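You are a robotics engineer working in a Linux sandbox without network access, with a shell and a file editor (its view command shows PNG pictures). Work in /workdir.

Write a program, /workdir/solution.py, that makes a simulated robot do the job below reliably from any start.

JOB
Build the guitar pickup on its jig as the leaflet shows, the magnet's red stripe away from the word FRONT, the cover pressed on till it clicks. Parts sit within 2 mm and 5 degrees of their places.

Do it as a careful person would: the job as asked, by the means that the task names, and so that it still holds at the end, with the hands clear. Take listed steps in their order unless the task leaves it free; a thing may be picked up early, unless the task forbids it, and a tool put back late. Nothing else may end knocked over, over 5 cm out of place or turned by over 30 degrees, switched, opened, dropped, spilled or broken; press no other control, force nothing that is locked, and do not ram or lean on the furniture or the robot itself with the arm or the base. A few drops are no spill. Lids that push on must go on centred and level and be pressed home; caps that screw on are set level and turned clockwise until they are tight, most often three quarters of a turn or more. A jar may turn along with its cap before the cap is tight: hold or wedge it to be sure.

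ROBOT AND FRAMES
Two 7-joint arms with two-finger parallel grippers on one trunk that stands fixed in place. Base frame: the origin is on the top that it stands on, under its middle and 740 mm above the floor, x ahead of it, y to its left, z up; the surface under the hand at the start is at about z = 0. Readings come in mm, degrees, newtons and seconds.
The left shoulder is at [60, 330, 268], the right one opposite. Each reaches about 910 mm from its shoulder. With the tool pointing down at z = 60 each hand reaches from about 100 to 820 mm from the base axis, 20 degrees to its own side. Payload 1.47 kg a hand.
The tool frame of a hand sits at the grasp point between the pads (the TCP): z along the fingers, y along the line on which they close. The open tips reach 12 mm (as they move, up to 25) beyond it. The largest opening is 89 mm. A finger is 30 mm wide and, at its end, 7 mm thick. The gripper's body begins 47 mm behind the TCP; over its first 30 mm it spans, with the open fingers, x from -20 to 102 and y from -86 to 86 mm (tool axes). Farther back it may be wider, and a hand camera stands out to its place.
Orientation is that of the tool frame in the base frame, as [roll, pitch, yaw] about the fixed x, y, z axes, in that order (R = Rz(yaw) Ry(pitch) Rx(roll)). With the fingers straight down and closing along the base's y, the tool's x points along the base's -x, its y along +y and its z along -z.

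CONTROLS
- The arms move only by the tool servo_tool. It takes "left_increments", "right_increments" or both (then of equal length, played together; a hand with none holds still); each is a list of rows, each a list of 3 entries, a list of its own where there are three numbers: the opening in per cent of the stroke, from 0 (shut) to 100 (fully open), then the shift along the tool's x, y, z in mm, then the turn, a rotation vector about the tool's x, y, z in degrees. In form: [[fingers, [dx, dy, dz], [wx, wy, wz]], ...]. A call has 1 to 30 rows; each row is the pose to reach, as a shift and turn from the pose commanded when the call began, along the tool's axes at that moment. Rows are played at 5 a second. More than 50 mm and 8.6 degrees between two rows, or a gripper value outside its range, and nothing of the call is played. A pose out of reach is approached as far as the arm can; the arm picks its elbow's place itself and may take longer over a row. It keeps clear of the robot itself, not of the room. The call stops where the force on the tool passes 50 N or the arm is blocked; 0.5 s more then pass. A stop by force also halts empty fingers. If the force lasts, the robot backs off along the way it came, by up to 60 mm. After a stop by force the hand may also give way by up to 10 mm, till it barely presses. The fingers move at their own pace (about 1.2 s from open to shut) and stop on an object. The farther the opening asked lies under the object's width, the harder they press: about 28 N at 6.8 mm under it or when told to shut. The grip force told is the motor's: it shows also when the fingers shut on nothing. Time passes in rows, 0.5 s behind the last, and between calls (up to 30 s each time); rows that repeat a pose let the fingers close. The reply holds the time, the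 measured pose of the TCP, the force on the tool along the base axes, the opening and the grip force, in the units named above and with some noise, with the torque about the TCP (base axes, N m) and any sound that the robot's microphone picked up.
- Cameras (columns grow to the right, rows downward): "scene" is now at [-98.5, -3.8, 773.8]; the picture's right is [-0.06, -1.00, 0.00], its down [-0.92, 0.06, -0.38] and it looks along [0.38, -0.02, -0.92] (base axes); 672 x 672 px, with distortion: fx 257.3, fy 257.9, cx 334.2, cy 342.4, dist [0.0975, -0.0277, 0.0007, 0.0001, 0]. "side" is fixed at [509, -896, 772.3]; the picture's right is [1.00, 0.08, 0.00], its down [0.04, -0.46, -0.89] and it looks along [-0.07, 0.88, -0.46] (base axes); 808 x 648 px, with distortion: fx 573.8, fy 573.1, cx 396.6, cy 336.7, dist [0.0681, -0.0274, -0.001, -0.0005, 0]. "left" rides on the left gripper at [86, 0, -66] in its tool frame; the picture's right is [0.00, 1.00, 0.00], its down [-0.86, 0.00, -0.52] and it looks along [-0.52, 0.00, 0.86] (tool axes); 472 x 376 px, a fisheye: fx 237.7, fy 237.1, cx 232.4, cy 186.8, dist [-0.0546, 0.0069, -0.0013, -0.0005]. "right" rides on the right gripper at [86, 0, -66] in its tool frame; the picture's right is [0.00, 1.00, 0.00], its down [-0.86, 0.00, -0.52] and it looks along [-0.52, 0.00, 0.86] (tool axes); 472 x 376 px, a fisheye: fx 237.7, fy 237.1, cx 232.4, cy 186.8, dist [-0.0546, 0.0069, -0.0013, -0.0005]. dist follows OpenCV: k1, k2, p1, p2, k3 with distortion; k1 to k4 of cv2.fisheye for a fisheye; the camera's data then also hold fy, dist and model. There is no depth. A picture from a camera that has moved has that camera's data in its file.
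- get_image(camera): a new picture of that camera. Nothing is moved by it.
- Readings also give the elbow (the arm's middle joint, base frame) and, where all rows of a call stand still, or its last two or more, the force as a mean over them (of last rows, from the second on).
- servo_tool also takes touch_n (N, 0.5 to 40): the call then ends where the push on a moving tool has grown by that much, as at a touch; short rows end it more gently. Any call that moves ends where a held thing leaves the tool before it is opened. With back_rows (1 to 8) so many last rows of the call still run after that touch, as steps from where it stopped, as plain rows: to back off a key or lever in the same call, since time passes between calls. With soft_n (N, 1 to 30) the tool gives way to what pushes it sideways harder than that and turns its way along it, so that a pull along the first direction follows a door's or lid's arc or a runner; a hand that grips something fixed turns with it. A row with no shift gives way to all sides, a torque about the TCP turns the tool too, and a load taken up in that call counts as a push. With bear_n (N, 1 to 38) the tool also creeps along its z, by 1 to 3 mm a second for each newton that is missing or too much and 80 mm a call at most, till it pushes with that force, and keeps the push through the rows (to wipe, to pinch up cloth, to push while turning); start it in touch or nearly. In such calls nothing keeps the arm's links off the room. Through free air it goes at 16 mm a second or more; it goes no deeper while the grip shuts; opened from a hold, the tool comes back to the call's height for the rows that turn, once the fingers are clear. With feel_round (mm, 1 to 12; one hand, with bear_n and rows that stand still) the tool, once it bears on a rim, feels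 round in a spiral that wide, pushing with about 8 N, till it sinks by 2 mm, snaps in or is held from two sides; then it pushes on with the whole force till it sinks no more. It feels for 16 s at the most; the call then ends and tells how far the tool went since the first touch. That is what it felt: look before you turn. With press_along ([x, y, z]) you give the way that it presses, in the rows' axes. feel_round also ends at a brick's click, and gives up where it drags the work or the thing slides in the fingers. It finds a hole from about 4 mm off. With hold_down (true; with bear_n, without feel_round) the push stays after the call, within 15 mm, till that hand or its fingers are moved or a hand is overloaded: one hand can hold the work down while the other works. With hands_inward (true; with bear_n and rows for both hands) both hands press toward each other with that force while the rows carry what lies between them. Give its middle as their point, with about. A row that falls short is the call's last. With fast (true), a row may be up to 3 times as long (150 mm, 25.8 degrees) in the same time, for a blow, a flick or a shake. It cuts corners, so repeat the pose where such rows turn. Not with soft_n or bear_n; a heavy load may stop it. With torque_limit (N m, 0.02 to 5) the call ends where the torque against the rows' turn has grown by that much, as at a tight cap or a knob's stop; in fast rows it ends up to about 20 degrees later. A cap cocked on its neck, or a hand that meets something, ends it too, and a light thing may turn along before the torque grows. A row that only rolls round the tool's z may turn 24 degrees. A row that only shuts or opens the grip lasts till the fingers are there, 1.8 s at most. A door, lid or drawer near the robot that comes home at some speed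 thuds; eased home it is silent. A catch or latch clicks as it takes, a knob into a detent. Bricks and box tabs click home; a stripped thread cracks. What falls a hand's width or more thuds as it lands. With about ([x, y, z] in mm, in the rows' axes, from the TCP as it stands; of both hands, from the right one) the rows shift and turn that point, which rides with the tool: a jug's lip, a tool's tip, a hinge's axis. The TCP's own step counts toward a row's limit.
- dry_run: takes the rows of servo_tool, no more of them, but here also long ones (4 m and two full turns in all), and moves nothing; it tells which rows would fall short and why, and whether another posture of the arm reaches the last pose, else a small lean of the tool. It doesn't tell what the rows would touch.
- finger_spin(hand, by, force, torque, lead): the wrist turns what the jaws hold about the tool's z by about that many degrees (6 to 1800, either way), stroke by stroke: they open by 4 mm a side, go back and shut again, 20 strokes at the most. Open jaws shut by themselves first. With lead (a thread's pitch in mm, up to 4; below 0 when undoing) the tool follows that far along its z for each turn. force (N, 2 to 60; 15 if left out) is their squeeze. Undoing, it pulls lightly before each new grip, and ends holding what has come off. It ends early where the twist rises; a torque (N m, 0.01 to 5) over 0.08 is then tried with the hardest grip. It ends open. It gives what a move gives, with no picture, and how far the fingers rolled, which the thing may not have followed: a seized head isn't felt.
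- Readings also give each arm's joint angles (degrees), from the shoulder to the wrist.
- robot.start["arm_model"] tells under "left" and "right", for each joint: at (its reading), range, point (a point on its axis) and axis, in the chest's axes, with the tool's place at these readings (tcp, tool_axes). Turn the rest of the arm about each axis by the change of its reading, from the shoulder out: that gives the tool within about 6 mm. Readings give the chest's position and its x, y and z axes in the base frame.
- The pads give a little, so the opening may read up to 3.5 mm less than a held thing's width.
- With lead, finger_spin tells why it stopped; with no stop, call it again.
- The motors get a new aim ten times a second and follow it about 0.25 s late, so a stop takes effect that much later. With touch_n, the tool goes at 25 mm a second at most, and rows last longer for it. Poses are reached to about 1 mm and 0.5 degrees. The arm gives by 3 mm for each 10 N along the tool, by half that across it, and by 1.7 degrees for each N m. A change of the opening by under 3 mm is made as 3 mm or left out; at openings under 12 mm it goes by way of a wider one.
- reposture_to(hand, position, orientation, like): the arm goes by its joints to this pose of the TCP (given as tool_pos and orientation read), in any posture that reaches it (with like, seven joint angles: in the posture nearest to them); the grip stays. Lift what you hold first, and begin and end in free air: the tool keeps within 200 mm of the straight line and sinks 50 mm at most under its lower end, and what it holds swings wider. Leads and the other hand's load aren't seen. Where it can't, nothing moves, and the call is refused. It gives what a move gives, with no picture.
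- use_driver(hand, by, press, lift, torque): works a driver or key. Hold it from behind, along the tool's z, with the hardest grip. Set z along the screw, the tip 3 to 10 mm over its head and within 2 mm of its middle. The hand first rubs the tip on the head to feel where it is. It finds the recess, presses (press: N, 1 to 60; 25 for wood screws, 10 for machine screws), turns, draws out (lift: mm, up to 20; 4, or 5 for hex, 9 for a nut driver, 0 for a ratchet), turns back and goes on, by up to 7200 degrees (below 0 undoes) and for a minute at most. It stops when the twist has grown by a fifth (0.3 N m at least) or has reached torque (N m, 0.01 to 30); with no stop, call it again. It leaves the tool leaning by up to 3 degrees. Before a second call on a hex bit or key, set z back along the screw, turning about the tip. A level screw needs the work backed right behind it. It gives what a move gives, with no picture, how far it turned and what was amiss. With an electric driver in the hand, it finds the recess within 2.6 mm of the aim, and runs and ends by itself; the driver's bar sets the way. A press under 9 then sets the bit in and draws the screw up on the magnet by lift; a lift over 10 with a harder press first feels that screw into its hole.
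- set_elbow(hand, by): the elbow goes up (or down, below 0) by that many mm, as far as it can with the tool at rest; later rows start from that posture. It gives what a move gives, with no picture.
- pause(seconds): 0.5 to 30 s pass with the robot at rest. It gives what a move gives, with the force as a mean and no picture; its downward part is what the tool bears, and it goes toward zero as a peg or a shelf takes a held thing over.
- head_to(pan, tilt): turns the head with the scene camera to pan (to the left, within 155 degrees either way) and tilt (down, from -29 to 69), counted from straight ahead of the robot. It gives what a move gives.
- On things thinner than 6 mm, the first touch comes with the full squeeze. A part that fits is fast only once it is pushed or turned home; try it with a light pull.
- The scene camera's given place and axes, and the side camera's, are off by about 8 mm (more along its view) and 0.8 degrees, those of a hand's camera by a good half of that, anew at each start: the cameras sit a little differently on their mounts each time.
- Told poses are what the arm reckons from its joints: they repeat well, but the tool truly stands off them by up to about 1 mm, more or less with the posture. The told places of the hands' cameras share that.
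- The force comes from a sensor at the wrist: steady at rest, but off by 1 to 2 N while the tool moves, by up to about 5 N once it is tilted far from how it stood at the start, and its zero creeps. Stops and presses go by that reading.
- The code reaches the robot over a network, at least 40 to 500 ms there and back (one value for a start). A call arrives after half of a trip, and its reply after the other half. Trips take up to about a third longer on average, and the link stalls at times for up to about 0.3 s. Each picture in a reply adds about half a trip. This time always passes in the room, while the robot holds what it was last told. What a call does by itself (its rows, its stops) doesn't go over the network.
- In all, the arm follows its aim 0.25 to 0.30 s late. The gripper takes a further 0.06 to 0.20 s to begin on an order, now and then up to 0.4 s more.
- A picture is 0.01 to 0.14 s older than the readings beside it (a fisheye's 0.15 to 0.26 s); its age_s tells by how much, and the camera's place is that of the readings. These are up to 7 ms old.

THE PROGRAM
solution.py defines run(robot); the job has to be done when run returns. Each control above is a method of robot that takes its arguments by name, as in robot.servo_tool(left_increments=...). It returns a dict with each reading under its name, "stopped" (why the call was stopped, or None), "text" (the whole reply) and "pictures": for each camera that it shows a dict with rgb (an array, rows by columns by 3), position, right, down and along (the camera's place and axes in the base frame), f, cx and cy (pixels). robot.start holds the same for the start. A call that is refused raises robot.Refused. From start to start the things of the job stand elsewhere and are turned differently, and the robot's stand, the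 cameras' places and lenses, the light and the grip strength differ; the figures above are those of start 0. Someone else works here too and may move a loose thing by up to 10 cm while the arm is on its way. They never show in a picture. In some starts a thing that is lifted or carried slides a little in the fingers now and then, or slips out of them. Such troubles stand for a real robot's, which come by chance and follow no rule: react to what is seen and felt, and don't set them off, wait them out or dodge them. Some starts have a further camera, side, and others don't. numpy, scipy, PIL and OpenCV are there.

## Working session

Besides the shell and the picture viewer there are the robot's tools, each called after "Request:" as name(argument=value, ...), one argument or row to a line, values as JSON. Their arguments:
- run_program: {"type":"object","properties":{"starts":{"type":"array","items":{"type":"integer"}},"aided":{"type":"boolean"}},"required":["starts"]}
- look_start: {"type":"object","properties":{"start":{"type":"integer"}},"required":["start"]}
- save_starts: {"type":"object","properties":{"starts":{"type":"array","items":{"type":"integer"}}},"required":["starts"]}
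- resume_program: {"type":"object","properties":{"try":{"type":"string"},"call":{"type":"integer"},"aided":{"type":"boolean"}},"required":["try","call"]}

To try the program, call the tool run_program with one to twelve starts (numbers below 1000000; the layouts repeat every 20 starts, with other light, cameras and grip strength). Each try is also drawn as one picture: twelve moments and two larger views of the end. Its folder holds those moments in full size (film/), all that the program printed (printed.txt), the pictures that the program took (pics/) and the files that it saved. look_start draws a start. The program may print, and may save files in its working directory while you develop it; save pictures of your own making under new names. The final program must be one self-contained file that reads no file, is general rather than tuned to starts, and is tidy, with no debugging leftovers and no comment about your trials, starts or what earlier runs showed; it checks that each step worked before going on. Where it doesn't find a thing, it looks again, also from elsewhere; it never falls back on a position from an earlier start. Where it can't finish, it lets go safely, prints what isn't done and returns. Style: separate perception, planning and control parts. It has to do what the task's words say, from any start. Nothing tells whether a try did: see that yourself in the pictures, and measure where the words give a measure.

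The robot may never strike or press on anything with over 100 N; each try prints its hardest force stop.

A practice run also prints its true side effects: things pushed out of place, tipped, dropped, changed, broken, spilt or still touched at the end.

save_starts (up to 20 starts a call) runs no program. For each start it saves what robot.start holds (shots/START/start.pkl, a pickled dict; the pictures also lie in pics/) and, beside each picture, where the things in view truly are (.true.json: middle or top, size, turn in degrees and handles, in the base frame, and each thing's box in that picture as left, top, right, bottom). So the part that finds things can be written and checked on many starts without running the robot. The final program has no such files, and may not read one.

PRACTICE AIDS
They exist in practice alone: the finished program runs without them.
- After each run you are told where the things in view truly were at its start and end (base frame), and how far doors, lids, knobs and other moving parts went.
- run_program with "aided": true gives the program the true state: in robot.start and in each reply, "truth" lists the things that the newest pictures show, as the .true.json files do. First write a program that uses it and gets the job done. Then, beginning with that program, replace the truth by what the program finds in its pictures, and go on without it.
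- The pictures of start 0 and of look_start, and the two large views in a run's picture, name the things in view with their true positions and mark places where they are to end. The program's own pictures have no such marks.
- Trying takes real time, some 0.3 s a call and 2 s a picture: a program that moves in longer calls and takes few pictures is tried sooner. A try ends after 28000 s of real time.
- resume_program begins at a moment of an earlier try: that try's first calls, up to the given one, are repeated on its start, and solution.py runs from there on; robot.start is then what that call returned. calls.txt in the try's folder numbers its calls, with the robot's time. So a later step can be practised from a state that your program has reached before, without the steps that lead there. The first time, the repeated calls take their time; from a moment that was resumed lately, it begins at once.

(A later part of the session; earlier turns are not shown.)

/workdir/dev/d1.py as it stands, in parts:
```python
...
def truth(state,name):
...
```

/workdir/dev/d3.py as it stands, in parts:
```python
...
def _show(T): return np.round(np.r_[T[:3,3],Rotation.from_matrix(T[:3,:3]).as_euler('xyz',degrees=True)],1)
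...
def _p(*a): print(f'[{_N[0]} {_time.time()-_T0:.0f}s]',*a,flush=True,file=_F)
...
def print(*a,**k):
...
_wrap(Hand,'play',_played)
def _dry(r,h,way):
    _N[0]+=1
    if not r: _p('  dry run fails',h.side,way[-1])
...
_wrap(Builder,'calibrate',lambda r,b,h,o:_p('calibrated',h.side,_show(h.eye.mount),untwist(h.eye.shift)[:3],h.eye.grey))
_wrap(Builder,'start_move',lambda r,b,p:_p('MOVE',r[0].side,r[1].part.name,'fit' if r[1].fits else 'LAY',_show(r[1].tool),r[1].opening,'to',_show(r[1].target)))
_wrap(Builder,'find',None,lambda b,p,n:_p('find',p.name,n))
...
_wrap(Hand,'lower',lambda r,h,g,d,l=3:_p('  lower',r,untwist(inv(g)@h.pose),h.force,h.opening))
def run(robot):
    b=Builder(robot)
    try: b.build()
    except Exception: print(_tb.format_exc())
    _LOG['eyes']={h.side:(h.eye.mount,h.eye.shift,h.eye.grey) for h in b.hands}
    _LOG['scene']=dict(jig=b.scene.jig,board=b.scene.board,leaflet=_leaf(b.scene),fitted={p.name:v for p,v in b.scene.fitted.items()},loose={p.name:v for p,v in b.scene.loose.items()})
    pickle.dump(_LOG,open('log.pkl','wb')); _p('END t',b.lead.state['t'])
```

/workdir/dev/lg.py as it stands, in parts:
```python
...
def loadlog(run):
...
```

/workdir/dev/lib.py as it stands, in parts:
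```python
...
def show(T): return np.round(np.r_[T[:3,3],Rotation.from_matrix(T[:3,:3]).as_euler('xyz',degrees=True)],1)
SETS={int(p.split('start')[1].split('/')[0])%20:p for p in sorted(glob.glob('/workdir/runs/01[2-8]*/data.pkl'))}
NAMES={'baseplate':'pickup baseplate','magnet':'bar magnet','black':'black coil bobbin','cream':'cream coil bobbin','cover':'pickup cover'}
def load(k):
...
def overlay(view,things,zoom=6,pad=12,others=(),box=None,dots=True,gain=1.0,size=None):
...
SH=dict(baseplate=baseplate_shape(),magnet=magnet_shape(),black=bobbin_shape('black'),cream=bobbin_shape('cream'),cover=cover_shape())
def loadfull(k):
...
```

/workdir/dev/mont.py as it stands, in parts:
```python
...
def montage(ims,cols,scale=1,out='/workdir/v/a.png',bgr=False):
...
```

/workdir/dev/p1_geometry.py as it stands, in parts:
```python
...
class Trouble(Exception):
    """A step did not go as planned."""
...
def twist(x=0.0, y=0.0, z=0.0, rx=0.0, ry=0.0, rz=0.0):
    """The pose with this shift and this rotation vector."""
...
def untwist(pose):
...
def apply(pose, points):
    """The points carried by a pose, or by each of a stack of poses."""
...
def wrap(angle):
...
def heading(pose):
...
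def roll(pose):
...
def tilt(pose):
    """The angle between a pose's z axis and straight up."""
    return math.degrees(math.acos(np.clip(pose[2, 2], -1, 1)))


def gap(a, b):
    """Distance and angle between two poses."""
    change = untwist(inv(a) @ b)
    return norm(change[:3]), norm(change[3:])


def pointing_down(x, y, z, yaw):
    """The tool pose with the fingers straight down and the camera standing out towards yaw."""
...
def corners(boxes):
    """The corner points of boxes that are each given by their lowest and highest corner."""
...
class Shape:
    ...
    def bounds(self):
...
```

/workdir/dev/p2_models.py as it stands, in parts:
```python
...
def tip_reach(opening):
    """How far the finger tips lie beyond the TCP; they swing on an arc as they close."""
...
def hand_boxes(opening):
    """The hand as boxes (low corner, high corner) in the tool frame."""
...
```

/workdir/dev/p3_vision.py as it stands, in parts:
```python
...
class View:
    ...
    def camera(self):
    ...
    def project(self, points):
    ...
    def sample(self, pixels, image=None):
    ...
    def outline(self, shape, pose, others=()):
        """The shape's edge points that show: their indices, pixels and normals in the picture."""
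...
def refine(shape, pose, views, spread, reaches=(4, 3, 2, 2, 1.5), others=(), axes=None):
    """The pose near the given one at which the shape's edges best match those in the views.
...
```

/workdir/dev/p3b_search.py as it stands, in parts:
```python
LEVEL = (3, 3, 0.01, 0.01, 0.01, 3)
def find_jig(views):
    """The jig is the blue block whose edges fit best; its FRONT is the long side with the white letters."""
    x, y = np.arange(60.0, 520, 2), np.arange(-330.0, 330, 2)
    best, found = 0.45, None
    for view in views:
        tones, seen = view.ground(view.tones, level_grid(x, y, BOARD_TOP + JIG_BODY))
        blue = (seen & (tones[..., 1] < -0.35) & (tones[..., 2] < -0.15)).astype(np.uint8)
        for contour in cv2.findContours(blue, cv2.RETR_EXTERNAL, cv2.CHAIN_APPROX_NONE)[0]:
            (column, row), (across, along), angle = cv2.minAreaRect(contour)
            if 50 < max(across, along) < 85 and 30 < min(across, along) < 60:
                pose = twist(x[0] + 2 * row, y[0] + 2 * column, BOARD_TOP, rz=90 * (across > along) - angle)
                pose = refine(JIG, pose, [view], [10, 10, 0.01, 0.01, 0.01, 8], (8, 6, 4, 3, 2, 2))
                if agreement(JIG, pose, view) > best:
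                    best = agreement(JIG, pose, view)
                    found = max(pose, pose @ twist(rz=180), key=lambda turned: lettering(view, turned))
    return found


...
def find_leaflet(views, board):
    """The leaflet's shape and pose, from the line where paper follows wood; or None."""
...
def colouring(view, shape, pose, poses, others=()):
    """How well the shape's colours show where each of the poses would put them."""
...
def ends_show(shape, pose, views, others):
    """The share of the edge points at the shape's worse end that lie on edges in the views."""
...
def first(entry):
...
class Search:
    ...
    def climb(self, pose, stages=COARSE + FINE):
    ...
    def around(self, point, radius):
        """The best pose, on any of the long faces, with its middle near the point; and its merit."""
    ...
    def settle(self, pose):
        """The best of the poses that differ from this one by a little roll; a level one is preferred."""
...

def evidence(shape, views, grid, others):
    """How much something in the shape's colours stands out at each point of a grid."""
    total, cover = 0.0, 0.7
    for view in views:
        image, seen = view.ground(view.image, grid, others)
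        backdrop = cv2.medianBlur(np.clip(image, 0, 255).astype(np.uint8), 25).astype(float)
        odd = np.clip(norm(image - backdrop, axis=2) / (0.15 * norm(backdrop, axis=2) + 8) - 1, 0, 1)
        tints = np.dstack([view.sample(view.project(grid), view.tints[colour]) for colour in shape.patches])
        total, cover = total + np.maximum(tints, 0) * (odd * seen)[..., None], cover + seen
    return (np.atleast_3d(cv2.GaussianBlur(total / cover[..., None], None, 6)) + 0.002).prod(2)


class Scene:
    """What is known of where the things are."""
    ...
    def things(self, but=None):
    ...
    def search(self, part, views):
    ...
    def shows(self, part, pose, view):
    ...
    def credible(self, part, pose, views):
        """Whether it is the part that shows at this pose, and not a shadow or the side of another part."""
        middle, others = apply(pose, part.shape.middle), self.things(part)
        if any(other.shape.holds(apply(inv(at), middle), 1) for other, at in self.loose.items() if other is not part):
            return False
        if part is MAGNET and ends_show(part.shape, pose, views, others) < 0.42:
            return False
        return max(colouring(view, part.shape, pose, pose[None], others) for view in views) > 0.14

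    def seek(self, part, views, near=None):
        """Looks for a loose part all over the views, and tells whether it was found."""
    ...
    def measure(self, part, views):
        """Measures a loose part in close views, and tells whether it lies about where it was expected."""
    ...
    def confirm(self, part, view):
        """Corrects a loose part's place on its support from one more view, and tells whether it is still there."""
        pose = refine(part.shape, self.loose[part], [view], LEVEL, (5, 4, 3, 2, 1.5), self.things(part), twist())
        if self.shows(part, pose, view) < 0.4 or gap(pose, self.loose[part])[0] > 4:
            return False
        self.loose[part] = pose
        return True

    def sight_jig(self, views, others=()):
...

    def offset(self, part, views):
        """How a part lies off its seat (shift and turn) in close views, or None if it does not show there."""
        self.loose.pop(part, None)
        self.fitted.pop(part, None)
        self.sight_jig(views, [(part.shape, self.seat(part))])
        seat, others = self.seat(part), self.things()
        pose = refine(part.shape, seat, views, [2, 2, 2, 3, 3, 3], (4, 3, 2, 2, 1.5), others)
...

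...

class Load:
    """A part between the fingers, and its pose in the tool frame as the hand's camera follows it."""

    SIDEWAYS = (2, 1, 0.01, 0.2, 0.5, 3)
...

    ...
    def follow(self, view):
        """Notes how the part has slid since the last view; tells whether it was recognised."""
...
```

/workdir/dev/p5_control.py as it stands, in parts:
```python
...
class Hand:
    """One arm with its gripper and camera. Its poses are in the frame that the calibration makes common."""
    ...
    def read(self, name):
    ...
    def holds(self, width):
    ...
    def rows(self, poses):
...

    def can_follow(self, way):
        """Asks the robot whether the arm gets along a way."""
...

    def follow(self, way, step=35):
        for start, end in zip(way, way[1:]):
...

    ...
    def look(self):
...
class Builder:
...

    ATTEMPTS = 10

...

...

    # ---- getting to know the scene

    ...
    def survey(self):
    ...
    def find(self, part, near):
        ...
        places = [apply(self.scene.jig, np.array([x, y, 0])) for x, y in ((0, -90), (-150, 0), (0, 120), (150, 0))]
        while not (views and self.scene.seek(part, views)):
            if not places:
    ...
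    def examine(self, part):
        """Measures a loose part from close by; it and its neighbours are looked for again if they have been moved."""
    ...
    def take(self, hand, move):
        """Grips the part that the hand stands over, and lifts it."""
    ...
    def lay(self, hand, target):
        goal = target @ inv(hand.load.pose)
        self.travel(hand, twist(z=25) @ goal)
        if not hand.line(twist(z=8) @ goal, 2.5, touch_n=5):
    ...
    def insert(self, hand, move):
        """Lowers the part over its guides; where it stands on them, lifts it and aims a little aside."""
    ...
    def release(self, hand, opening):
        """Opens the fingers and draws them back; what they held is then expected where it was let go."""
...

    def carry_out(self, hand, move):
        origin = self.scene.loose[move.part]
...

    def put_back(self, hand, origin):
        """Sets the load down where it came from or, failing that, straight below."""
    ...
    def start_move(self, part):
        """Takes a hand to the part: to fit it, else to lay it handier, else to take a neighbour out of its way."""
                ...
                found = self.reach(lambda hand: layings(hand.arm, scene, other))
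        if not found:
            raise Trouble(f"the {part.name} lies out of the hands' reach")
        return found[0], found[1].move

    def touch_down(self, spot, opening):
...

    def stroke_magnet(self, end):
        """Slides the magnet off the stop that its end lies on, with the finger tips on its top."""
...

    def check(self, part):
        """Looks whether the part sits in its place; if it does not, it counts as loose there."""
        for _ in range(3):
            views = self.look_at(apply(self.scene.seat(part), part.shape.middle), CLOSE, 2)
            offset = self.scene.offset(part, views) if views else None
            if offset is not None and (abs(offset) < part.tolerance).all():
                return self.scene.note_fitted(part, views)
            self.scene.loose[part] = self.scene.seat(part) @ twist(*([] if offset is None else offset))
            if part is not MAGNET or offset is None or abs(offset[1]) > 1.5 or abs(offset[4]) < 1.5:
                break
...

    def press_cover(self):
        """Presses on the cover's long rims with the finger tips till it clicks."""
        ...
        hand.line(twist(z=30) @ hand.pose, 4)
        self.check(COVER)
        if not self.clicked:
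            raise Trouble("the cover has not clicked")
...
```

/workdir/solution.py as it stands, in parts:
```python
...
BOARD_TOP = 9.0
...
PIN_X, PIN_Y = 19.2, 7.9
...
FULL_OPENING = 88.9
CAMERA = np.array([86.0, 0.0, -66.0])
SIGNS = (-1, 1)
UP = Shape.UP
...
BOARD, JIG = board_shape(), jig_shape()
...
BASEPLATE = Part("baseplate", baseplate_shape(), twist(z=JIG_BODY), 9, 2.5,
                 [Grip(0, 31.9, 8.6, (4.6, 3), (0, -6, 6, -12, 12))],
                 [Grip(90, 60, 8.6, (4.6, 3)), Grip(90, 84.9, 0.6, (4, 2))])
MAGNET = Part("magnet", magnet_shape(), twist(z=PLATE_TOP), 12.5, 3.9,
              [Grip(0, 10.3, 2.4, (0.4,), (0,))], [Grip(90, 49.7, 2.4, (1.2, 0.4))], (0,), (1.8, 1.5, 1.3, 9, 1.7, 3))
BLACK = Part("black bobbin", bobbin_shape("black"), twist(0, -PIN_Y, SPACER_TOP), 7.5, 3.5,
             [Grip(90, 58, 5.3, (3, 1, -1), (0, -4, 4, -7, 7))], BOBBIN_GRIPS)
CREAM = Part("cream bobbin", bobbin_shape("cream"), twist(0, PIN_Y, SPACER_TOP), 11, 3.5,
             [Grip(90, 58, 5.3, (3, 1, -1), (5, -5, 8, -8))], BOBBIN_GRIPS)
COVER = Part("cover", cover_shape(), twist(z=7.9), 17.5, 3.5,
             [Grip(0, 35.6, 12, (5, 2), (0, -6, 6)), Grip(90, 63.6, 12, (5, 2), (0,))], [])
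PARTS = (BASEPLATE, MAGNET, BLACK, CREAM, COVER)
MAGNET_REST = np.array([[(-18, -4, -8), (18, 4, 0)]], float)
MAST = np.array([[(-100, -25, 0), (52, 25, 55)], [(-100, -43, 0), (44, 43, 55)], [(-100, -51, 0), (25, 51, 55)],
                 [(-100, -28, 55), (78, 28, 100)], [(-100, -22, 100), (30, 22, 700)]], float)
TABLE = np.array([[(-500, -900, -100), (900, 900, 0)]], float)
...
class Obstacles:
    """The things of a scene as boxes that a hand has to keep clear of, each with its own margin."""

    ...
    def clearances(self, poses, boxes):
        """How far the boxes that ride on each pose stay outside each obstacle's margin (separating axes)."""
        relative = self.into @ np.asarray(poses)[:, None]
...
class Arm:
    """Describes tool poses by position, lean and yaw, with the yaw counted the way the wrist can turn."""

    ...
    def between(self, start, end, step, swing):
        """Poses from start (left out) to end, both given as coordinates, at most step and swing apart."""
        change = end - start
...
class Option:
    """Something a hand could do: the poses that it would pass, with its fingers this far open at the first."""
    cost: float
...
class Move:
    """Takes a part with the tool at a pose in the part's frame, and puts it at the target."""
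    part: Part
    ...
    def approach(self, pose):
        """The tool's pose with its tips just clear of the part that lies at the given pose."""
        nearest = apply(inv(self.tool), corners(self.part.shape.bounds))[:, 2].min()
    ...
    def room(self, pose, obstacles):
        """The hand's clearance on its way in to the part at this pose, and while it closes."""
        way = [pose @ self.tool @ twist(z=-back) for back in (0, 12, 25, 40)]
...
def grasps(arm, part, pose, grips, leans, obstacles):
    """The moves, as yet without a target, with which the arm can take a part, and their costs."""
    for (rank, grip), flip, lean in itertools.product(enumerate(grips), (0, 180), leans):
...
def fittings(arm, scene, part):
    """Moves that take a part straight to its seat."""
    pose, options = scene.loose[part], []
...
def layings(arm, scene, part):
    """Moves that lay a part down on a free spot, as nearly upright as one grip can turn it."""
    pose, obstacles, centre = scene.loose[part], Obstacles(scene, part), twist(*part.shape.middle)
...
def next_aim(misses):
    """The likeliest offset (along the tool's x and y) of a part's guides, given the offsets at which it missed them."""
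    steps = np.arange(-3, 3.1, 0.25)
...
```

```bash
cd /workdir/dev; cat > p4_planning.py <<'E'


# ======================================================================================== planning

AWKWARD = 500.0
NO_PROGRESS = 1500.0


class Obstacles:
    """The things of a scene as boxes that a hand has to keep clear of, each with its own margin."""

    STANDING = slice(2, None)

    def __init__(self, scene, but=None):
        bodies = [(twist(), TABLE, 0), (scene.board, BOARD.boxes, 0), (twist(), MAST, 8), (scene.jig, JIG.boxes, 0.3)]
        bodies += [(pose, shape.boxes, 0) for shape, pose in scene.room]
        on_jig = but in scene.loose and norm((scene.middle(but) - scene.jig[:3, 3])[:2]) < 70
        for part in (*scene.fitted, *scene.loose):
            if part is not but:
                boxes = part.shape.boxes if part is BASEPLATE and on_jig else part.shape.bounds[None]
                bodies.append((scene.pose(part), boxes, 0.3))
        entries = [(inv(pose @ twist(*(low + high) / 2)), (high - low) / 2, margin)
                   for pose, boxes, margin in bodies for low, high in boxes]
        self.into, self.half, self.margin = map(np.array, zip(*entries))

    def clearances(self, poses, boxes):
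        """How far the boxes that ride on each pose stay outside each obstacle's margin (separating axes)."""
        relative = self.into @ np.asarray(poses)[:, None]
        turn, shift = relative[..., :3, :3], relative[..., None, :3, 3]
        moving = turn.swapaxes(-1, -2)
        fixed = np.broadcast_to(np.eye(3), turn.shape)
        axes = np.concatenate([fixed, moving, *(np.cross(unit, moving) for unit in np.eye(3))], -2)
        length = norm(axes, axis=-1, keepdims=True)
        axes = np.where(length > 1e-4, axes / np.maximum(length, 1e-4), UP).swapaxes(-1, -2)
        apart = abs((boxes.mean(1) @ moving + shift) @ axes)
        apart -= (boxes[:, 1] - boxes[:, 0]) / 2 @ abs(moving @ axes) + self.half[:, None] @ abs(axes)
        return apart.max(-1).min(-1) - self.margin

    def clearance(self, poses, boxes, among=slice(None)):
        return self.clearances(poses, boxes)[:, among].min()


class Arm:
    """Describes tool poses by position, lean and yaw, with the yaw counted the way the wrist can turn."""

    TURN_LIMIT = 160.0

    def __init__(self, shoulder):
        self.shoulder = np.array(shoulder[:2], float)

    def azimuth(self, position):
        return math.degrees(math.atan2(*(position[:2] - self.shoulder)[::-1]))

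    def coordinates(self, pose):
        axis = pose[:3, 2]
        lean = np.array([axis[1], -axis[0]]) / np.sinc(math.acos(np.clip(-axis[2], -1, 1)) / math.pi)
        yaw = heading(twist(0, 0, 0, *-np.degrees(lean)) @ pose)
        azimuth = self.azimuth(pose[:3, 3])
        return np.r_[pose[:3, 3], np.degrees(lean), azimuth + wrap(yaw - azimuth)]

    @staticmethod
    def pose(coordinates):
        return twist(*coordinates[:5]) @ pointing_down(0, 0, 0, coordinates[5])

    def turn(self, pose):
        return self.coordinates(pose)[5] - self.azimuth(pose[:3, 3])

    def strain(self, pose):
        """How hard a pose is for the arm, by its nearness to the wrist's stops, the stands and a stretched wrist."""
        wrist, lean, turn = pose[:2, 3] - 200 * pose[:2, 2], 180 - tilt(pose), abs(self.turn(pose))
        own, other = norm(wrist - self.shoulder), norm(wrist - self.shoulder * [1, -1])
        if min(own, other) < 150 or own > 760 or lean > 62 or turn > self.TURN_LIMIT:
            return math.inf
        outward = pose[:2, 3] - self.shoulder
        pointing_out = math.degrees(math.atan2(pose[:2, 2] @ outward / norm(outward), -pose[2, 2]))
        awkward = own < 185 or turn > 148 or pointing_out > 0.04 * norm(outward) - 5
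        cramped = max(0, 280 - own) + max(0, 230 - other) + max(0, turn - 115) + lean
        return 0.5 * cramped + 0.2 * max(0, own - 560) + AWKWARD * awkward

    def between(self, start, end, step, swing):
        """Poses from start (left out) to end, both given as coordinates, at most step and swing apart."""
        change = end - start
        count = math.ceil(max(norm(change[:3]) / step, (norm(change[3:5]) + abs(change[5])) / swing, 1))
        return [self.pose(start + change * k / count) for k in range(1, count + 1)]

    def detours(self, start, end, height, hub):
        """Ways at a height that turn the tool as they go, first, last, over the hub, or by way of an easy pose there."""
        here, there = (np.r_[source[:2], height, source[3:]] for source in (start, end))
        over = [np.r_[hub[:2], height, source[3:]] for source in (start, end)]
        easy = np.r_[hub[:2], max(height, 150), 0, 0, self.azimuth(hub)]
        for middle in ([], [np.r_[here[:3], end[3:]]], [np.r_[there[:3], start[3:]]], over, [easy]):
            yield [start, here, *middle, there, end]

    def routes(self, start, end, boxes, obstacles, hub, margin):
        """Clear ways from one pose to another, as lists of coordinates: the straight one and the lowest detours."""
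        needed = np.minimum(margin, obstacles.clearances([start, end], boxes).min(0) - 0.5)
        start, end, offered = self.coordinates(start), self.coordinates(end), set()

        def clear(way):
            return all((obstacles.clearances(self.between(*leg, 8, 5), boxes) >= needed).all() for leg in zip(way, way[1:]))

        if clear([start, end]):
            yield [start, end]
        for rise in (0, 8, 16, 24, 35, 50, 80, 130):
            for kind, way in enumerate(self.detours(start, end, max(start[2], end[2]) + rise, hub)):
                turns = [abs(stop[5] - self.azimuth(stop)) for stop in way]
                if kind not in offered and max(turns) <= max(self.TURN_LIMIT, turns[0]) and clear(way):
                    offered.add(kind)
                    yield way


@dataclass(order=True)
class Option:
    """Something a hand could do: the poses that it would pass, with its fingers this far open at the first."""
    cost: float
    poses: list = field(compare=False)
    opening: float = field(compare=False)
    move: "Move" = field(compare=False, default=None)

    def resembles(self, other, ends=(0, -1)):
        return all((abs(self.poses[end] - other.poses[end]) < (0.1, 0.1, 0.1, 18)).all() for end in ends)


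# Where a point lies for a look at it: how far towards the camera's side of the TCP, and how far below.
CLOSE = ((-10, 55), (-10, 80), (60, 70), (-70, 85), (60, 110), (-110, 110))
WIDE = ((0, 175), (70, 185), (-70, 175))


def outlooks(arm, here, point, stances, obstacles, taken):
    """Poses from which the camera sees a point from another side than in the views taken."""
    boxes, options = np.vstack([hand_boxes(opening) for opening in (20, 55, FULL_OPENING)]), []
    for (rank, (ahead, below)), turn in itertools.product(enumerate(stances), range(-135, 136, 15)):
        pose = pointing_down(*point[:2], point[2] + below, arm.azimuth(point) + turn) @ twist(-ahead)
        ray = apply(pose, CAMERA) - point
        apart = min([angle_between(ray, view.camera[:3, 3] - point) for view in taken] + [45])
        cost = arm.strain(pose) + 15 * rank + 4 * (45 - apart) + 0.1 * abs(arm.turn(pose) - arm.turn(here))
        if cost < AWKWARD and apart > 15 and obstacles.clearance([pose], boxes) > 5:
            options.append(Option(cost, [pose], FULL_OPENING))
    return options


def touches(arm, spot, opening):
    """Ways to set the finger tips down on a spot, with the pads along its x axis."""
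    poses = [spot @ pointing_down(0, 0, tip_reach(opening), yaw) for yaw in (0, 180)]
    options = [Option(arm.strain(pose), [twist(z=15) @ pose, pose], opening) for pose in poses]
    return [option for option in options if option.cost < AWKWARD]


@dataclass
class Move:
    """Takes a part with the tool at a pose in the part's frame, and puts it at the target."""
    part: Part
    tool: np.ndarray
    width: float
    opening: float
    target: np.ndarray = None
    fits: bool = False

    def approach(self, pose):
        """The tool's pose with its tips just clear of the part that lies at the given pose."""
        nearest = apply(inv(self.tool), corners(self.part.shape.bounds))[:, 2].min()
        return pose @ self.tool @ twist(z=nearest - tip_reach(self.opening) - 10)

    def room(self, pose, obstacles):
        """The hand's clearance on its way in to the part at this pose, and while it closes."""
        way = [pose @ self.tool @ twist(z=-back) for back in (0, 12, 25, 40)]
        closed = obstacles.clearance(way[:1], hand_boxes(self.width))
        return closed if closed < 0 else min(closed, obstacles.clearance(way, hand_boxes(self.opening)))

    def can_lay(self, obstacles):
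        target = twist(z=1) @ self.target
        free = obstacles.clearance([target], self.part.shape.bounds[None], Obstacles.STANDING) > 0.4
        return free and self.room(target, obstacles) > 0.8

    def option(self, cost, pose):
        grasp, place, lift = pose @ self.tool, self.target @ self.tool, twist(z=30)
        return Option(cost, [self.approach(pose), grasp, lift @ grasp, lift @ place, place], self.opening, self)


def grasps(arm, part, pose, grips, leans, obstacles):
    """The moves, as yet without a target, with which the arm can take a part, and their costs."""
    for (rank, grip), flip, lean in itertools.product(enumerate(grips), (0, 180), leans):
        central = pose @ grip.tool(flip, 0, 0, lean)
        if abs(central[2, 1]) > 0.7 or arm.strain(central) == math.inf:
            continue
        for (shallow, depth), shift in itertools.product(enumerate(grip.depths), grip.shifts):
            for play in (8, 5):
                move = Move(part, grip.tool(flip, depth, shift, lean), grip.width, min(grip.width + play, FULL_OPENING))
                room = move.room(pose, obstacles)
                if room > 0.8:
                    cost = 15 * rank + 6 * shallow + abs(shift) + 3 * (8 - play) + 8 * max(0, 2 - room)
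                    yield cost + arm.strain(pose @ move.tool), move
                    break


def fittings(arm, scene, part):
    """Moves that take a part straight to its seat."""
    pose, options = scene.loose[part], []
    for cost, move in grasps(arm, part, pose, part.fitting_grips, [0], Obstacles(scene, part)):
        for turn in part.turns:
            target = scene.seat(part) @ twist(rz=turn)
            over_black = part is CREAM and (inv(scene.jig) @ target @ move.tool)[1, 3] < PIN_Y
            if not over_black:
                fitting = replace(move, target=target, fits=True)
                options.append(fitting.option(cost + arm.strain(target @ move.tool), pose))
    return [option for option in options if option.cost < AWKWARD]


def free_places(scene, part, obstacles):
    """Level poses on the board with room for a part, and their costs.

    A magnet that lies upside down is best put on its rest: only there can the fingers lean enough to turn it over.
    """
    radius, spots = norm(part.shape.bounds[1, :2]), []
    box = np.array([[(-radius, -radius, 0), (radius, radius, 5)]])
    for x, y in itertools.product(np.linspace(-1, 1, 17) * (200 - radius), np.linspace(-1, 1, 8) * (100 - radius)):
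        spot = scene.board @ twist(x, y, BOARD_TOP)
        room, way = obstacles.clearance([spot], box, Obstacles.STANDING), norm(spot[:2, 3] - scene.middle(part)[:2])
        if room > -6 and way > 25:
            spots.append((0.1 * way + 3 * max(0, 20 - room) + 0.5 * max(0, 190 - spot[0, 3]), spot))
    places = [(cost + 0.2 * abs(wrap(2 * yaw)), spot @ twist(rz=yaw))
              for cost, spot in sorted(spots, key=first)[:6] for yaw in range(0, 360, 30)]
    if part is MAGNET and tilt(scene.loose[part]) > 125:
        places += [(-80, scene.board @ MAGNET_REST @ twist(rz=yaw)) for yaw in (0, 180)]
    return places


def next_rolls(shape, pose):
    """The rolls at which a part may be let go to end up a face nearer to upright, and their costs."""
    _, width, height = np.ptp(shape.bounds, axis=0)
    topple, side = math.degrees(math.atan2(height, width)), math.copysign(1, roll(pose))
    if abs(roll(pose)) < 50:
        return [(0, 0)]
    if abs(roll(pose)) < 125:
        return [(0, 0), (15, 15 * side), (30, 25 * side), (45, 40 * side), (NO_PROGRESS, 90 * side)]
    sideways = ((0, 90), (30, 90 + 0.63 * topple), (150, 90 + 0.85 * topple))
    return [(cost, sign * turn) for cost, turn in sideways for sign in SIGNS] + [(NO_PROGRESS, 180)]


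def layings(arm, scene, part):
    """Moves that lay a part down on a free spot, as nearly upright as one grip can turn it."""
    pose, obstacles, options = scene.loose[part], Obstacles(scene, part), []
    taken = sorted(grasps(arm, part, pose, part.fitting_grips + part.other_grips, range(-180, 180, 10), obstacles), key=first)
    places = free_places(scene, part, obstacles)
    for roll_cost, new_roll in next_rolls(part.shape, pose):
        lying, kinds = twist(rx=new_roll) @ twist(*-part.shape.middle), set()
        lying[2, 3] -= apply(lying, part.shape.points)[:, 2].min()
        for cost, move in taken:
            tool = lying @ move.tool
            lowest = apply(tool, corners(hand_boxes(move.opening)))[:, 2].min()
            high_enough = [entry for entry in places if entry[1][2, 3] + lowest > BOARD_TOP]
            kind = (move.width, len(high_enough), *tool[:3, :3].round(2).flat)
            if tilt(tool) < 118 or abs(tool[2, 1]) > 0.1 or kind in kinds:
                continue
            kinds.add(kind)
            ends = sorted(((extra + arm.strain(place @ tool), replace(move, target=place @ lying))
                           for extra, place in high_enough), key=first)
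            clear = (entry for entry in ends if entry[0] < math.inf and entry[1].can_lay(obstacles))
            options += [laying.option(roll_cost + cost + extra, pose) for extra, laying in itertools.islice(clear, 5)]
    return [option for option in options if option.cost < math.inf]


def next_aim(misses):
    """The likeliest offset (along the tool's x and y) of a part's guides, given the offsets at which it missed them."""
    steps = np.arange(-3, 3.1, 0.25)
    offsets = np.stack(np.meshgrid(steps, steps, indexing="ij"), -1)
    belief = np.exp(-0.5 * ((offsets / (1.0, 0.55)) ** 2).sum(2))
    for miss in misses:
        belief *= 1 - 0.97 * np.exp(-(norm(offsets - miss, axis=2) / 0.9) ** 4)
    return offsets.reshape(-1, 2)[cv2.GaussianBlur(belief, None, 2).argmax()]
E
python - <<'E'
import re
p='/workdir/dev/p1_geometry.py'; s=open(p).read()
s=s.replace('''def gap(a, b):''','''def angle_between(a, b):
    return math.degrees(math.atan2(norm(np.cross(a, b)), a @ b))


def gap(a, b):''')
s=s.replace("    return math.degrees(math.acos(np.clip(pose[2, 2], -1, 1)))","    return math.degrees(math.acos(np.clip(pose[2, 2], -1, 1)))")
open(p,'w').write(s)
p='/workdir/dev/p3b_search.py'; s=open(p).read()
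s=s.replace("ends_show(part.shape, pose, views, others) < 0.42","ends_show(part.shape, pose, views, others) < 0.58")
old=s[s.index("    def offset(self, part, views):"):s.index("class Load:")]
new='''    def near_seat(self, part):
        gaps = [gap(self.loose[part], self.seat(part) @ twist(rz=turn)) for turn in part.turns]
        return any(shift < 5 and turn < 12 for shift, turn in gaps)

    def offset(self, part, views):
        """How a part lies off its seat (shift and turn) in close views, or None if it does not show there."""
        self.loose[part] = self.pose(part)
        self.fitted.pop(part, None)
        self.sight_jig(views, [(part.shape, self.seat(part))])
        seat, others = self.seat(part), self.things(part)
        pose = refine(part.shape, seat, views, [2, 2, 2, 3, 3, 3], (4, 3, 2, 2, 1.5), others)
        tints = np.mean([colouring(view, part.shape, pose, pose[None], others) for view in views])
        edges = np.mean([self.shows(part, pose, view) for view in views])
        if edges < 0.55 or tints < 0.08 or part is MAGNET and not stripe_shows(pose, views):
            return None
        return untwist(inv(seat) @ pose)

    def note_fitted(self, part, views):
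        pose = refine(part.shape, self.seat(part), views, LEVEL, (3, 2, 2, 1.5), self.things(part))
        self.fitted[part] = inv(self.jig) @ pose
        del self.loose[part]


'''
s=s.replace(old,new)
s=s.replace('''def evidence(shape, views, grid, others):''','''def stripe_shows(pose, views):
    """Whether a magnet at this pose is clearly redder on its stripe's half than on the other."""
    stripe = MAGNET.shape.patches["red"][:, 0]
    red, plain = (np.mean([view.sample(view.project(apply(pose, points)), view.tones)[..., 1] for view in views])
                  for points in (stripe, stripe * [1, -1, 1]))
    return red - plain > 0.3


def evidence(shape, views, grid, others):''')
s=s.replace('''        pose = refine(part.shape, self.loose[part], [view], LEVEL, (5, 4, 3, 2, 1.5), self.things(part), twist())
''','''        if len(view.outline(part.shape, self.loose[part], self.things(part))[0]) < 25:
            return True
        pose = refine(part.shape, self.loose[part], [view], LEVEL, (5, 4, 3, 2, 1.5), self.things(part), twist())
''')
open(p,'w').write(s)
E
cat > t7.py <<'E'
exec(open('/workdir/dev/lg.py').read())
import re
for f in sorted(glob.glob('/workdir/runs/02[45]*/log.txt')):
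    run=f.split('/')[3]; V,S=loadlog(run)
    for l in open(f):
        if 'offset magnet' in l:
            ids=eval(re.search(r'(True|False) (\[[\d, ]+\])',l).group(2)); views=[V[i] for i in ids]
            pose=refine(MAGNET.shape,S.seat(MAGNET),views,[2,2,2,3,3,3],(4,3,2,2,1.5),[(JIG,S.jig),(BASEPLATE.shape,S.pose(BASEPLATE))])
            stripe = MAGNET.shape.patches["red"][:, 0]
            red, plain = (np.mean([view.sample(view.project(apply(pose, points)), view.tones)[..., 1] for view in views]) for points in (stripe, stripe * [1, -1, 1]))
            print(run,ids,round(red,2),round(plain,2),round(ends_show(MAGNET.shape,pose,views,[(JIG,S.jig),(BASEPLATE.shape,S.pose(BASEPLATE))]),2),stripe_shows(pose,views))
E
export OMP_NUM_THREADS=1 OPENBLAS_NUM_THREADS=1; python t7.py
```

```text
024_start20 [46, 47] 1.12 -0.05 0.79 True
024_start21 [26, 27] 1.16 -0.02 0.88 True
024_start23 [26, 27] 1.19 -0.02 0.82 True
024_start26 [26, 27] 1.18 0.08 0.63 True
024_start27 [26, 27] 1.14 -0.0 0.71 True
024_start28 [26, 27] 1.18 0.01 0.72 True
024_start29 [26, 27] 1.26 -0.01 0.8 True
024_start34 [30, 31] 1.22 0.03 0.82 True
025_start31 [26, 27] 1.14 -0.04 0.82 True
025_start32 [30, 31] 1.14 0.01 0.73 True
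025_start35 [34, 35] 1.14 0.01 0.71 True
025_start37 [30, 31] 1.16 -0.0 0.83 True
025_start38 [26, 27] 1.29 -0.07 0.64 True
```

```bash
cd /workdir/dev; python - <<'E'
p='/workdir/dev/p3b_search.py'; s=open(p).read()
s=s.replace("return red - plain > 0.3","return red - plain > 0.5")
s=s.replace('''        if part is MAGNET and ends_show(part.shape, pose, views, others) < 0.58:
''','''        if part is MAGNET and ends_show(part.shape, pose, views, others) < (0.42 if stripe_shows(pose, views) else 0.58):
''')
open(p,'w').write(s)

p='/workdir/dev/p5_control.py'; s=open(p).read()
def swap(a,b,new):
    global s
    i=s.index(a); j=s.index(b,i)
    s=s[:i]+new+s[j:]
swap('    def can_follow(self, way):','    def follow(self, way','''    def can_follow(self, way, then=()):
        """Asks the robot whether the arm gets along a way, and then on through some poses."""
        way = way + [self.arm.coordinates(pose) for pose in then]
        poses = [pose for leg in zip(way, way[1:]) for pose in self.arm.between(*leg, 200, 50)]
        try:
            return "short" not in self.robot.dry_run(**self.rows(poses[:30]))["text"]
        except self.robot.Refused:
            return False

''')
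swap('    ATTEMPTS = 10','    # ---- getting to know','''    ATTEMPTS = 14

    def __init__(self, robot):
        self.hands = [Hand(robot, "right"), Hand(robot, "left")]
        self.lead = self.hands[0]
        self.scene, self.failed_grasps, self.clicked = Scene(), [], False

    # ---- getting about

    def way(self, hand, goal, opening, then=()):
        """A clear way to a pose that the arm can follow, and from which it can go on through some more; or None."""
        boxes, margin = hand_boxes(opening), 12
        if hand.load is not None:
            boxes, margin = np.vstack([boxes, hand.load.box]), 8
        routes = hand.arm.routes(hand.pose, goal, boxes, Obstacles(self.scene), self.scene.jig[:3, 3], margin)
        return next((way for way in routes if hand.can_follow(way, then)), None)

    def travel(self, hand, goal, then=()):
        way = self.way(hand, goal, hand.opening, then)
        if way is None:
            raise Trouble(f"there is no clear way for the {hand.side} hand")
        hand.follow(way, 35 if hand.load is None else 15)

    def park(self, hand):
        if not hand.at_home:
            self.travel(hand, hand.home)

    def make_room(self, hand):
        for other in self.hands:
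            if other is not hand:
                self.park(other)

    def choose(self, hand, options):
        """The first of the options that the arm can carry out, and the way to its start; or None."""
        ways, failed = {}, []
        for option in options:
            if len(failed) < 150 and not any(map(option.resembles, failed)):
                start = option.poses[0].tobytes()
                if start not in ways:
                    opening = option.opening if option.opening < FULL_OPENING else hand.opening
                    ways[start] = self.way(hand, option.poses[0], opening, option.poses[1:3])
                if ways[start] and (len(option.poses) <= 3 or hand.can_follow(ways[start], option.poses[1:])):
                    return option, ways[start]
                failed.append(option)
        return None

    def reach(self, offer):
        """Takes a hand to the start of the best option that it can carry out; returns both, or None."""
        batches = []
        for hand in self.hands:
            options = offer(hand)
            for option in options:
                option.cost += 60 * sum(option.resembles(other, [1]) for other in self.failed_grasps if option.move)
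            for _, batch in itertools.groupby(sorted(options), lambda option: option.cost // AWKWARD):
                batch = list(batch)
                batches.append((batch[0].cost + 45 * (hand is not self.lead), hand, batch))
        for _, hand, batch in sorted(batches, key=first):
            self.make_room(hand)
            chosen = self.choose(hand, batch)
            if chosen:
                option, way = chosen
                if option.opening < FULL_OPENING:
                    hand.grip(option.opening)
                hand.follow(way)
                hand.grip(option.opening)
                self.lead = hand
                return hand, option
        return None

    def look_at(self, point, stances, count):
        """Pictures of a point from several sides."""
        views, obstacles = [], Obstacles(self.scene)

        def offer(hand):
            return outlooks(hand.arm, hand.pose, point, stances, obstacles, views)

        while len(views) < count and self.reach(offer):
            views.append(self.lead.look())
        return views

''')
s=s.replace("while not (views and self.scene.seek(part, views)):","while not (views and self.scene.seek(part, views, near)):")
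s=s.replace("self.travel(hand, twist(z=25) @ goal)","self.travel(hand, twist(z=25) @ goal, [goal])")
swap('    def carry_out(self, hand, move):','    def put_back','''    def carry_out(self, hand, option):
        move, origin = option.move, self.scene.loose[option.move.part]
        try:
            self.take(hand, move)
            if move.fits:
                self.insert(hand, move)
            else:
                self.lay(hand, move.target)
        except Trouble:
            self.failed_grasps.append(option)
            if hand.load is not None and hand.holds(move.width):
                self.put_back(hand, origin)
            raise
        finally:
            self.release(hand, move.opening)

''')
s=s.replace("        return found[0], found[1].move\n","        return found\n")
swap('        poses = [spot @ pointing_down(0, 0, tip_reach(opening), yaw)','        if not found:\n            raise Trouble("the jig lies','''        found = self.reach(lambda hand: touches(hand.arm, spot, opening))
''')
swap('    def check(self, part):','    def press_cover','''    def check(self, part):
        """Looks whether the part sits in its place; if it does not, it counts as loose."""
        views = self.look_at(apply(self.scene.seat(part), part.shape.middle), CLOSE, 2)
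        offset = self.scene.offset(part, views) if views else None
        if offset is not None and (abs(offset) < part.tolerance).all():
            self.scene.note_fitted(part, views)
        return part in self.scene.fitted

''')
swap('    def stroke_magnet','    def check(self','')
swap('        self.check(COVER)\n','def run(robot)','''        if not (self.check(COVER) and self.clicked):
            raise Trouble("the cover has not clicked home")

    def advance(self, part):
        """Takes one step with a loose part: accepts it where it lies, fits it or lays it handier."""
        self.examine(part)
        if self.scene.near_seat(part) and self.check(part):
            return
        hand, option = self.start_move(part)
        self.carry_out(hand, option)
        if option.move.fits and not self.check(part):
            raise Trouble(f"the {part.name} does not sit right")

    def fit(self, part):
        for _ in range(self.ATTEMPTS):
            try:
                if part not in self.scene.fitted:
                    self.advance(part)
                if part in self.scene.fitted:
                    return self.press_cover() if part is COVER else None
            except Trouble as trouble:
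                print(f"Trying again: {trouble}.")
        raise Trouble(f"the {part.name} could not be fitted")

    def withdraw(self):
        for hand in sorted(self.hands, key=lambda hand: hand is not self.lead):
            try:
                self.park(hand)
            except Trouble as trouble:
                print(f"The {hand.side} hand stays where it is, as {trouble}.")

    def build(self):
        try:
            self.survey()
            for part in PARTS:
                self.fit(part)
        except Trouble as trouble:
            undone = [f"the {part.name} is not fitted" for part in PARTS if part not in self.scene.fitted]
            print(f"Gave up, as {trouble}. Not done: {', '.join(undone + ['the cover is not pressed home'])}.")
        else:
            print("The pickup is built, and its cover has clicked.")
        if self.scene.board is not None:
            self.withdraw()


''')
open(p,'w').write(s)

p='/workdir/dev/d3.py'; s=open(p).read()
s=s.replace("def _dry(r,h,way):","def _dry(r,h,way,then=()):")
s=s.replace("_p('MOVE',r[0].side,r[1].part.name,'fit' if r[1].fits else 'LAY',_show(r[1].tool),r[1].opening,'to',_show(r[1].target))","_p('MOVE',r[0].side,r[1].move.part.name,'fit' if r[1].move.fits else 'LAY',_show(r[1].move.tool),r[1].opening,'cost',round(r[1].cost),'at',_show(r[1].poses[1]),'to',_show(r[1].move.target))")
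open(p,'w').write(s)
E
sed -i 's/S.leaflet=find_leaflet(D\[.wide.\],S.board)/S.room=[find_leaflet(D["wide"],S.board)]/' s11.py
export OMP_NUM_THREADS=1 OPENBLAS_NUM_THREADS=1; (python s11.py "range(0,10)" > /tmp/a.txt 2>&1 &) ; python s11.py "range(10,20)" > /tmp/b.txt 2>&1; sleep 20; cat /tmp/a.txt /tmp/b.txt
```

```text
 0 | basep t7 LAY 48/71 | magne t0 14/- | black t0 0/4 | cream t16 LAY 41/546 | cover t0 0/1 21+39s
 1 | basep t7 -/48 | magne t0 12/22 | black t0 7/0 | cream t0 5/18 | cover t0 ERR[-1.71 -0.71  0.74 -0.8  -0.1  -0.05] 0/0 20+39s
 2 | basep t0 LAY 140/110 | magne t0 14/- | black t0 ERR[ 0.18  0.48  1.28  0.2  -0.34  0.15] 0/6 | cream t0 11/33 | cover t0 0/5 23+42s
 3 | basep t7 23/11 | magne t0 7/- | black t0 0/17 | cream t24 41/- | cover t0 0/0 26+41s
 4 | basep t0 0/0 | magne t0 13/22 | black t0 ERR[ 0.12 -1.29  0.44 -0.04  0.05 -0.06] 0/0 | cream t0 5/5 | cover t0 ERR[-1.57  0.43  0.78 -0.28  0.15  0.18] 0/0 22+38s
10 | basep t7 10/10 | magne t0 12/22 | black t0 LAY 50/37 | cream t25 LAY 41/76 | cover t0 4/2 22+39s
11 | basep t7 25/25 | magne t0 ERR[-1.25  0.98  0.63  1.48  0.37  0.25] 12/22 | black t0 0/0 | cream t0 LAY 83/58 | cover t0 ERR[-1.53  0.41 -0.15 -0.84 -0.29  0.74] 0/0 20+40s
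13 | basep t7 27/27 | magne t0 14/- | black t0 0/0 | cream t13 LAY 43/77 | cover t0 0/9 23+42s
14 | basep t7 LAY 117/108 | magne t0 37/- | black t0 -/0 | cream t0 14/38 | cover t0 0/7 22+42s
15 | basep t7 10/10 | magne t0 12/22 | black t0 0/0 | cream t0 5/5 | cover t0 2/0 22+39s
Traceback (most recent call last):
  File "/workdir/dev/s11.py", line 13, in <module>
    m=twist(*p.shape.middle); e=min((untwist(inv(R[k,n]@m)@S.loose[p]@m@twist(rz=a)) for a in p.turns),key=lambda e:norm(e[3:]))
                                ~~~^^^^^^^^^^^^^^^^^^^^^^^^^^^^^^^^^^^^^^^^^^^^^^^^^^^^^^^^^^^^^^^^^^^^^^^^^^^^^^^^^^^^^^^^^^^^^
  File "/workdir/dev/s11.py", line 13, in <genexpr>
    m=twist(*p.shape.middle); e=min((untwist(inv(R[k,n]@m)@S.loose[p]@m@twist(rz=a)) for a in p.turns),key=lambda e:norm(e[3:]))
                                                           ~~~~~~~^^^
KeyError: Part(name='baseplate', shape=<__main__.Shape object at 0x7fb0d9445310>, seat=array([[ 1.,  0.,  0.,  0.],
       [ 0.,  1.,  0.,  0.],
       [ 0.,  0.,  1., 18.],
       [ 0.,  0.,  0.,  1.]]), entry=9, slack=2.5, fitting_grips=[Grip(yaw=0, width=31.9, height=8.6, depths=(4.6, 3), shifts=(0, -6, 6, -12, 12))], other_grips=[Grip(yaw=0, width=31.9, height=8.6, depths=(4.6, 3), shifts=(-18, 18, -24, 24, -30, 30)), Grip(yaw=90, width=60, height=8.6, depths=(4.6, 3), shifts=(0, -8, 8)), Grip(yaw=90, width=84.9, height=0.6, depths=(4, 2), shifts=(0, -8, 8))], turns=(0, 180), tolerance=(1.9, 1.9, 2.4, 9, 2.5, 3.5))
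```

```bash
cd /workdir/dev; export OMP_NUM_THREADS=1 OPENBLAS_NUM_THREADS=1; sleep 100; cat /tmp/a.txt | tail -n +6 | cut -c1-250; cat > t8.py <<'E'
exec(open('/workdir/dev/lib.py').read())
R=pickle.load(open('/workdir/dev/poses.pkl','rb')); PT=dict(zip(SH,PARTS))
k=16; D=loadfull(k); S=Scene(); S.jig,S.board=D['jig'],D['board']; S.room=[find_leaflet(D["wide"],S.board)]
print(SETS[k],[ (t['name'],t['centre']) for t in D['truth']])
for p in (MAGNET,COVER,CREAM,BASEPLATE,BLACK):
    print(p.name,S.seek(p,D['wide']),show(S.loose[p]) if p in S.loose else None)
vs=[v for v in D['views'] if v.tag==NAMES['baseplate']]
print([v.truth.get('pickup baseplate',{}).get('centre') for v in vs], show(R[k,'baseplate']))
print(S.measure(BASEPLATE,vs))
montage([v.image.astype(np.uint8)[::-1,::-1] for v in vs],'/workdir/v/a.png') if 0 else None
cv2.imwrite('/workdir/v/a.png',np.hstack([v.image.astype(np.uint8)[::-1,::-1,::-1] for v in vs]))
E
python t8.py
```

```text
 5 | basep t0 19/0 | magne t0 12/22 | black t0 ERR[ 0.88 -0.89  0.86  0.76 -0.34 -0.21] 9/12 | cream t0 24/14 | cover t0 ERR[ 0.04 -1.01  1.   -0.08 -0.52 -0.13] 7/1 23+39s
 6 | basep t0 26/5 | magne t0 9/28 | black t0 0/14 | cream t15 24/37 | cover t0 ERR[ 0.7   0.84  0.86 -0.23 -0.14  0.07] 0/0 37+38s
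/workdir/runs/018_start36/data.pkl [('pickup baseplate', [161.0, 232.0, 11.0]), ('bar magnet', [340.0, 180.0, 20.0]), ('black coil bobbin', [454.0, -50.0, 6.0]), ('cream coil bobbin', [157.0, -154.0, 6.0]), ('pickup cover', [285.0, -153.0, 19.0]), ('pickup jig', [295.0, 40.0, 22.0]), ('pickup work board', [295.0, 40.0, 9.0]), ('guitar pickup leaflet', [604.0, -11.0, 133.0]), ('blue pedal lead', [314.0, 503.0, 4.0]), ('blue patch plug', [205.0, 482.0, 7.0])]
magnet True [340.1 179.7  16.9   7.3  -0.2  90.1]
cover True [ 284.9 -153.     8.9    0.7   -0.5    6.1]
cream bobbin True [ 156.3 -153.9    0.4   -0.3   -0.2  -62.1]
baseplate True [161.  231.5   0.2  -3.1   0.5  63.1]
black bobbin True [ 454.3  -50.1    0.1   -2.1    0.7 -132.8]
[[161.0, 232.0, 11.0], [161.0, 232.0, 11.0]] [161.9 231.1   0.1  -2.7  -0.1  62.8]
False
```

```bash
cd /workdir/dev; export OMP_NUM_THREADS=1 OPENBLAS_NUM_THREADS=1; cat >> t8.py <<'E'
part=BASEPLATE; views=vs; self=S
search = self.search(part, views)
a,b=search.around(self.middle(part), 12), search.climb(self.loose[part])
print(a[0],show(a[1]),b[0],show(b[1]))
merit,pose=search.settle(max(a,b,key=first)[1])
print(merit,show(pose),[self.shows(part, pose, view) for view in views],self.credible(part,pose,views),[colouring(view, part.shape, pose, pose[None], self.things(part)) for view in views])
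cv2.imwrite('/workdir/v/a.png',np.hstack([cv2.resize(overlay(v,[(part.shape,pose)],size=450),(450,450))[...,::-1] for v in vs]))
E
python t8.py | tail -2
```

```text
0.40850816723567984 [ 161.3  231.8    0.6    3.1    0.  -117.2] 0.39458442883327366 [161.3 231.8   0.6  -3.1  -0.   62.8]
0.36631370893653736 [ 160.8  232.1    1.     0.     0.  -117.4] [0.7317596566523605, 0.7581699346405228] [False] [array([0.1]), array([0.12])]
```

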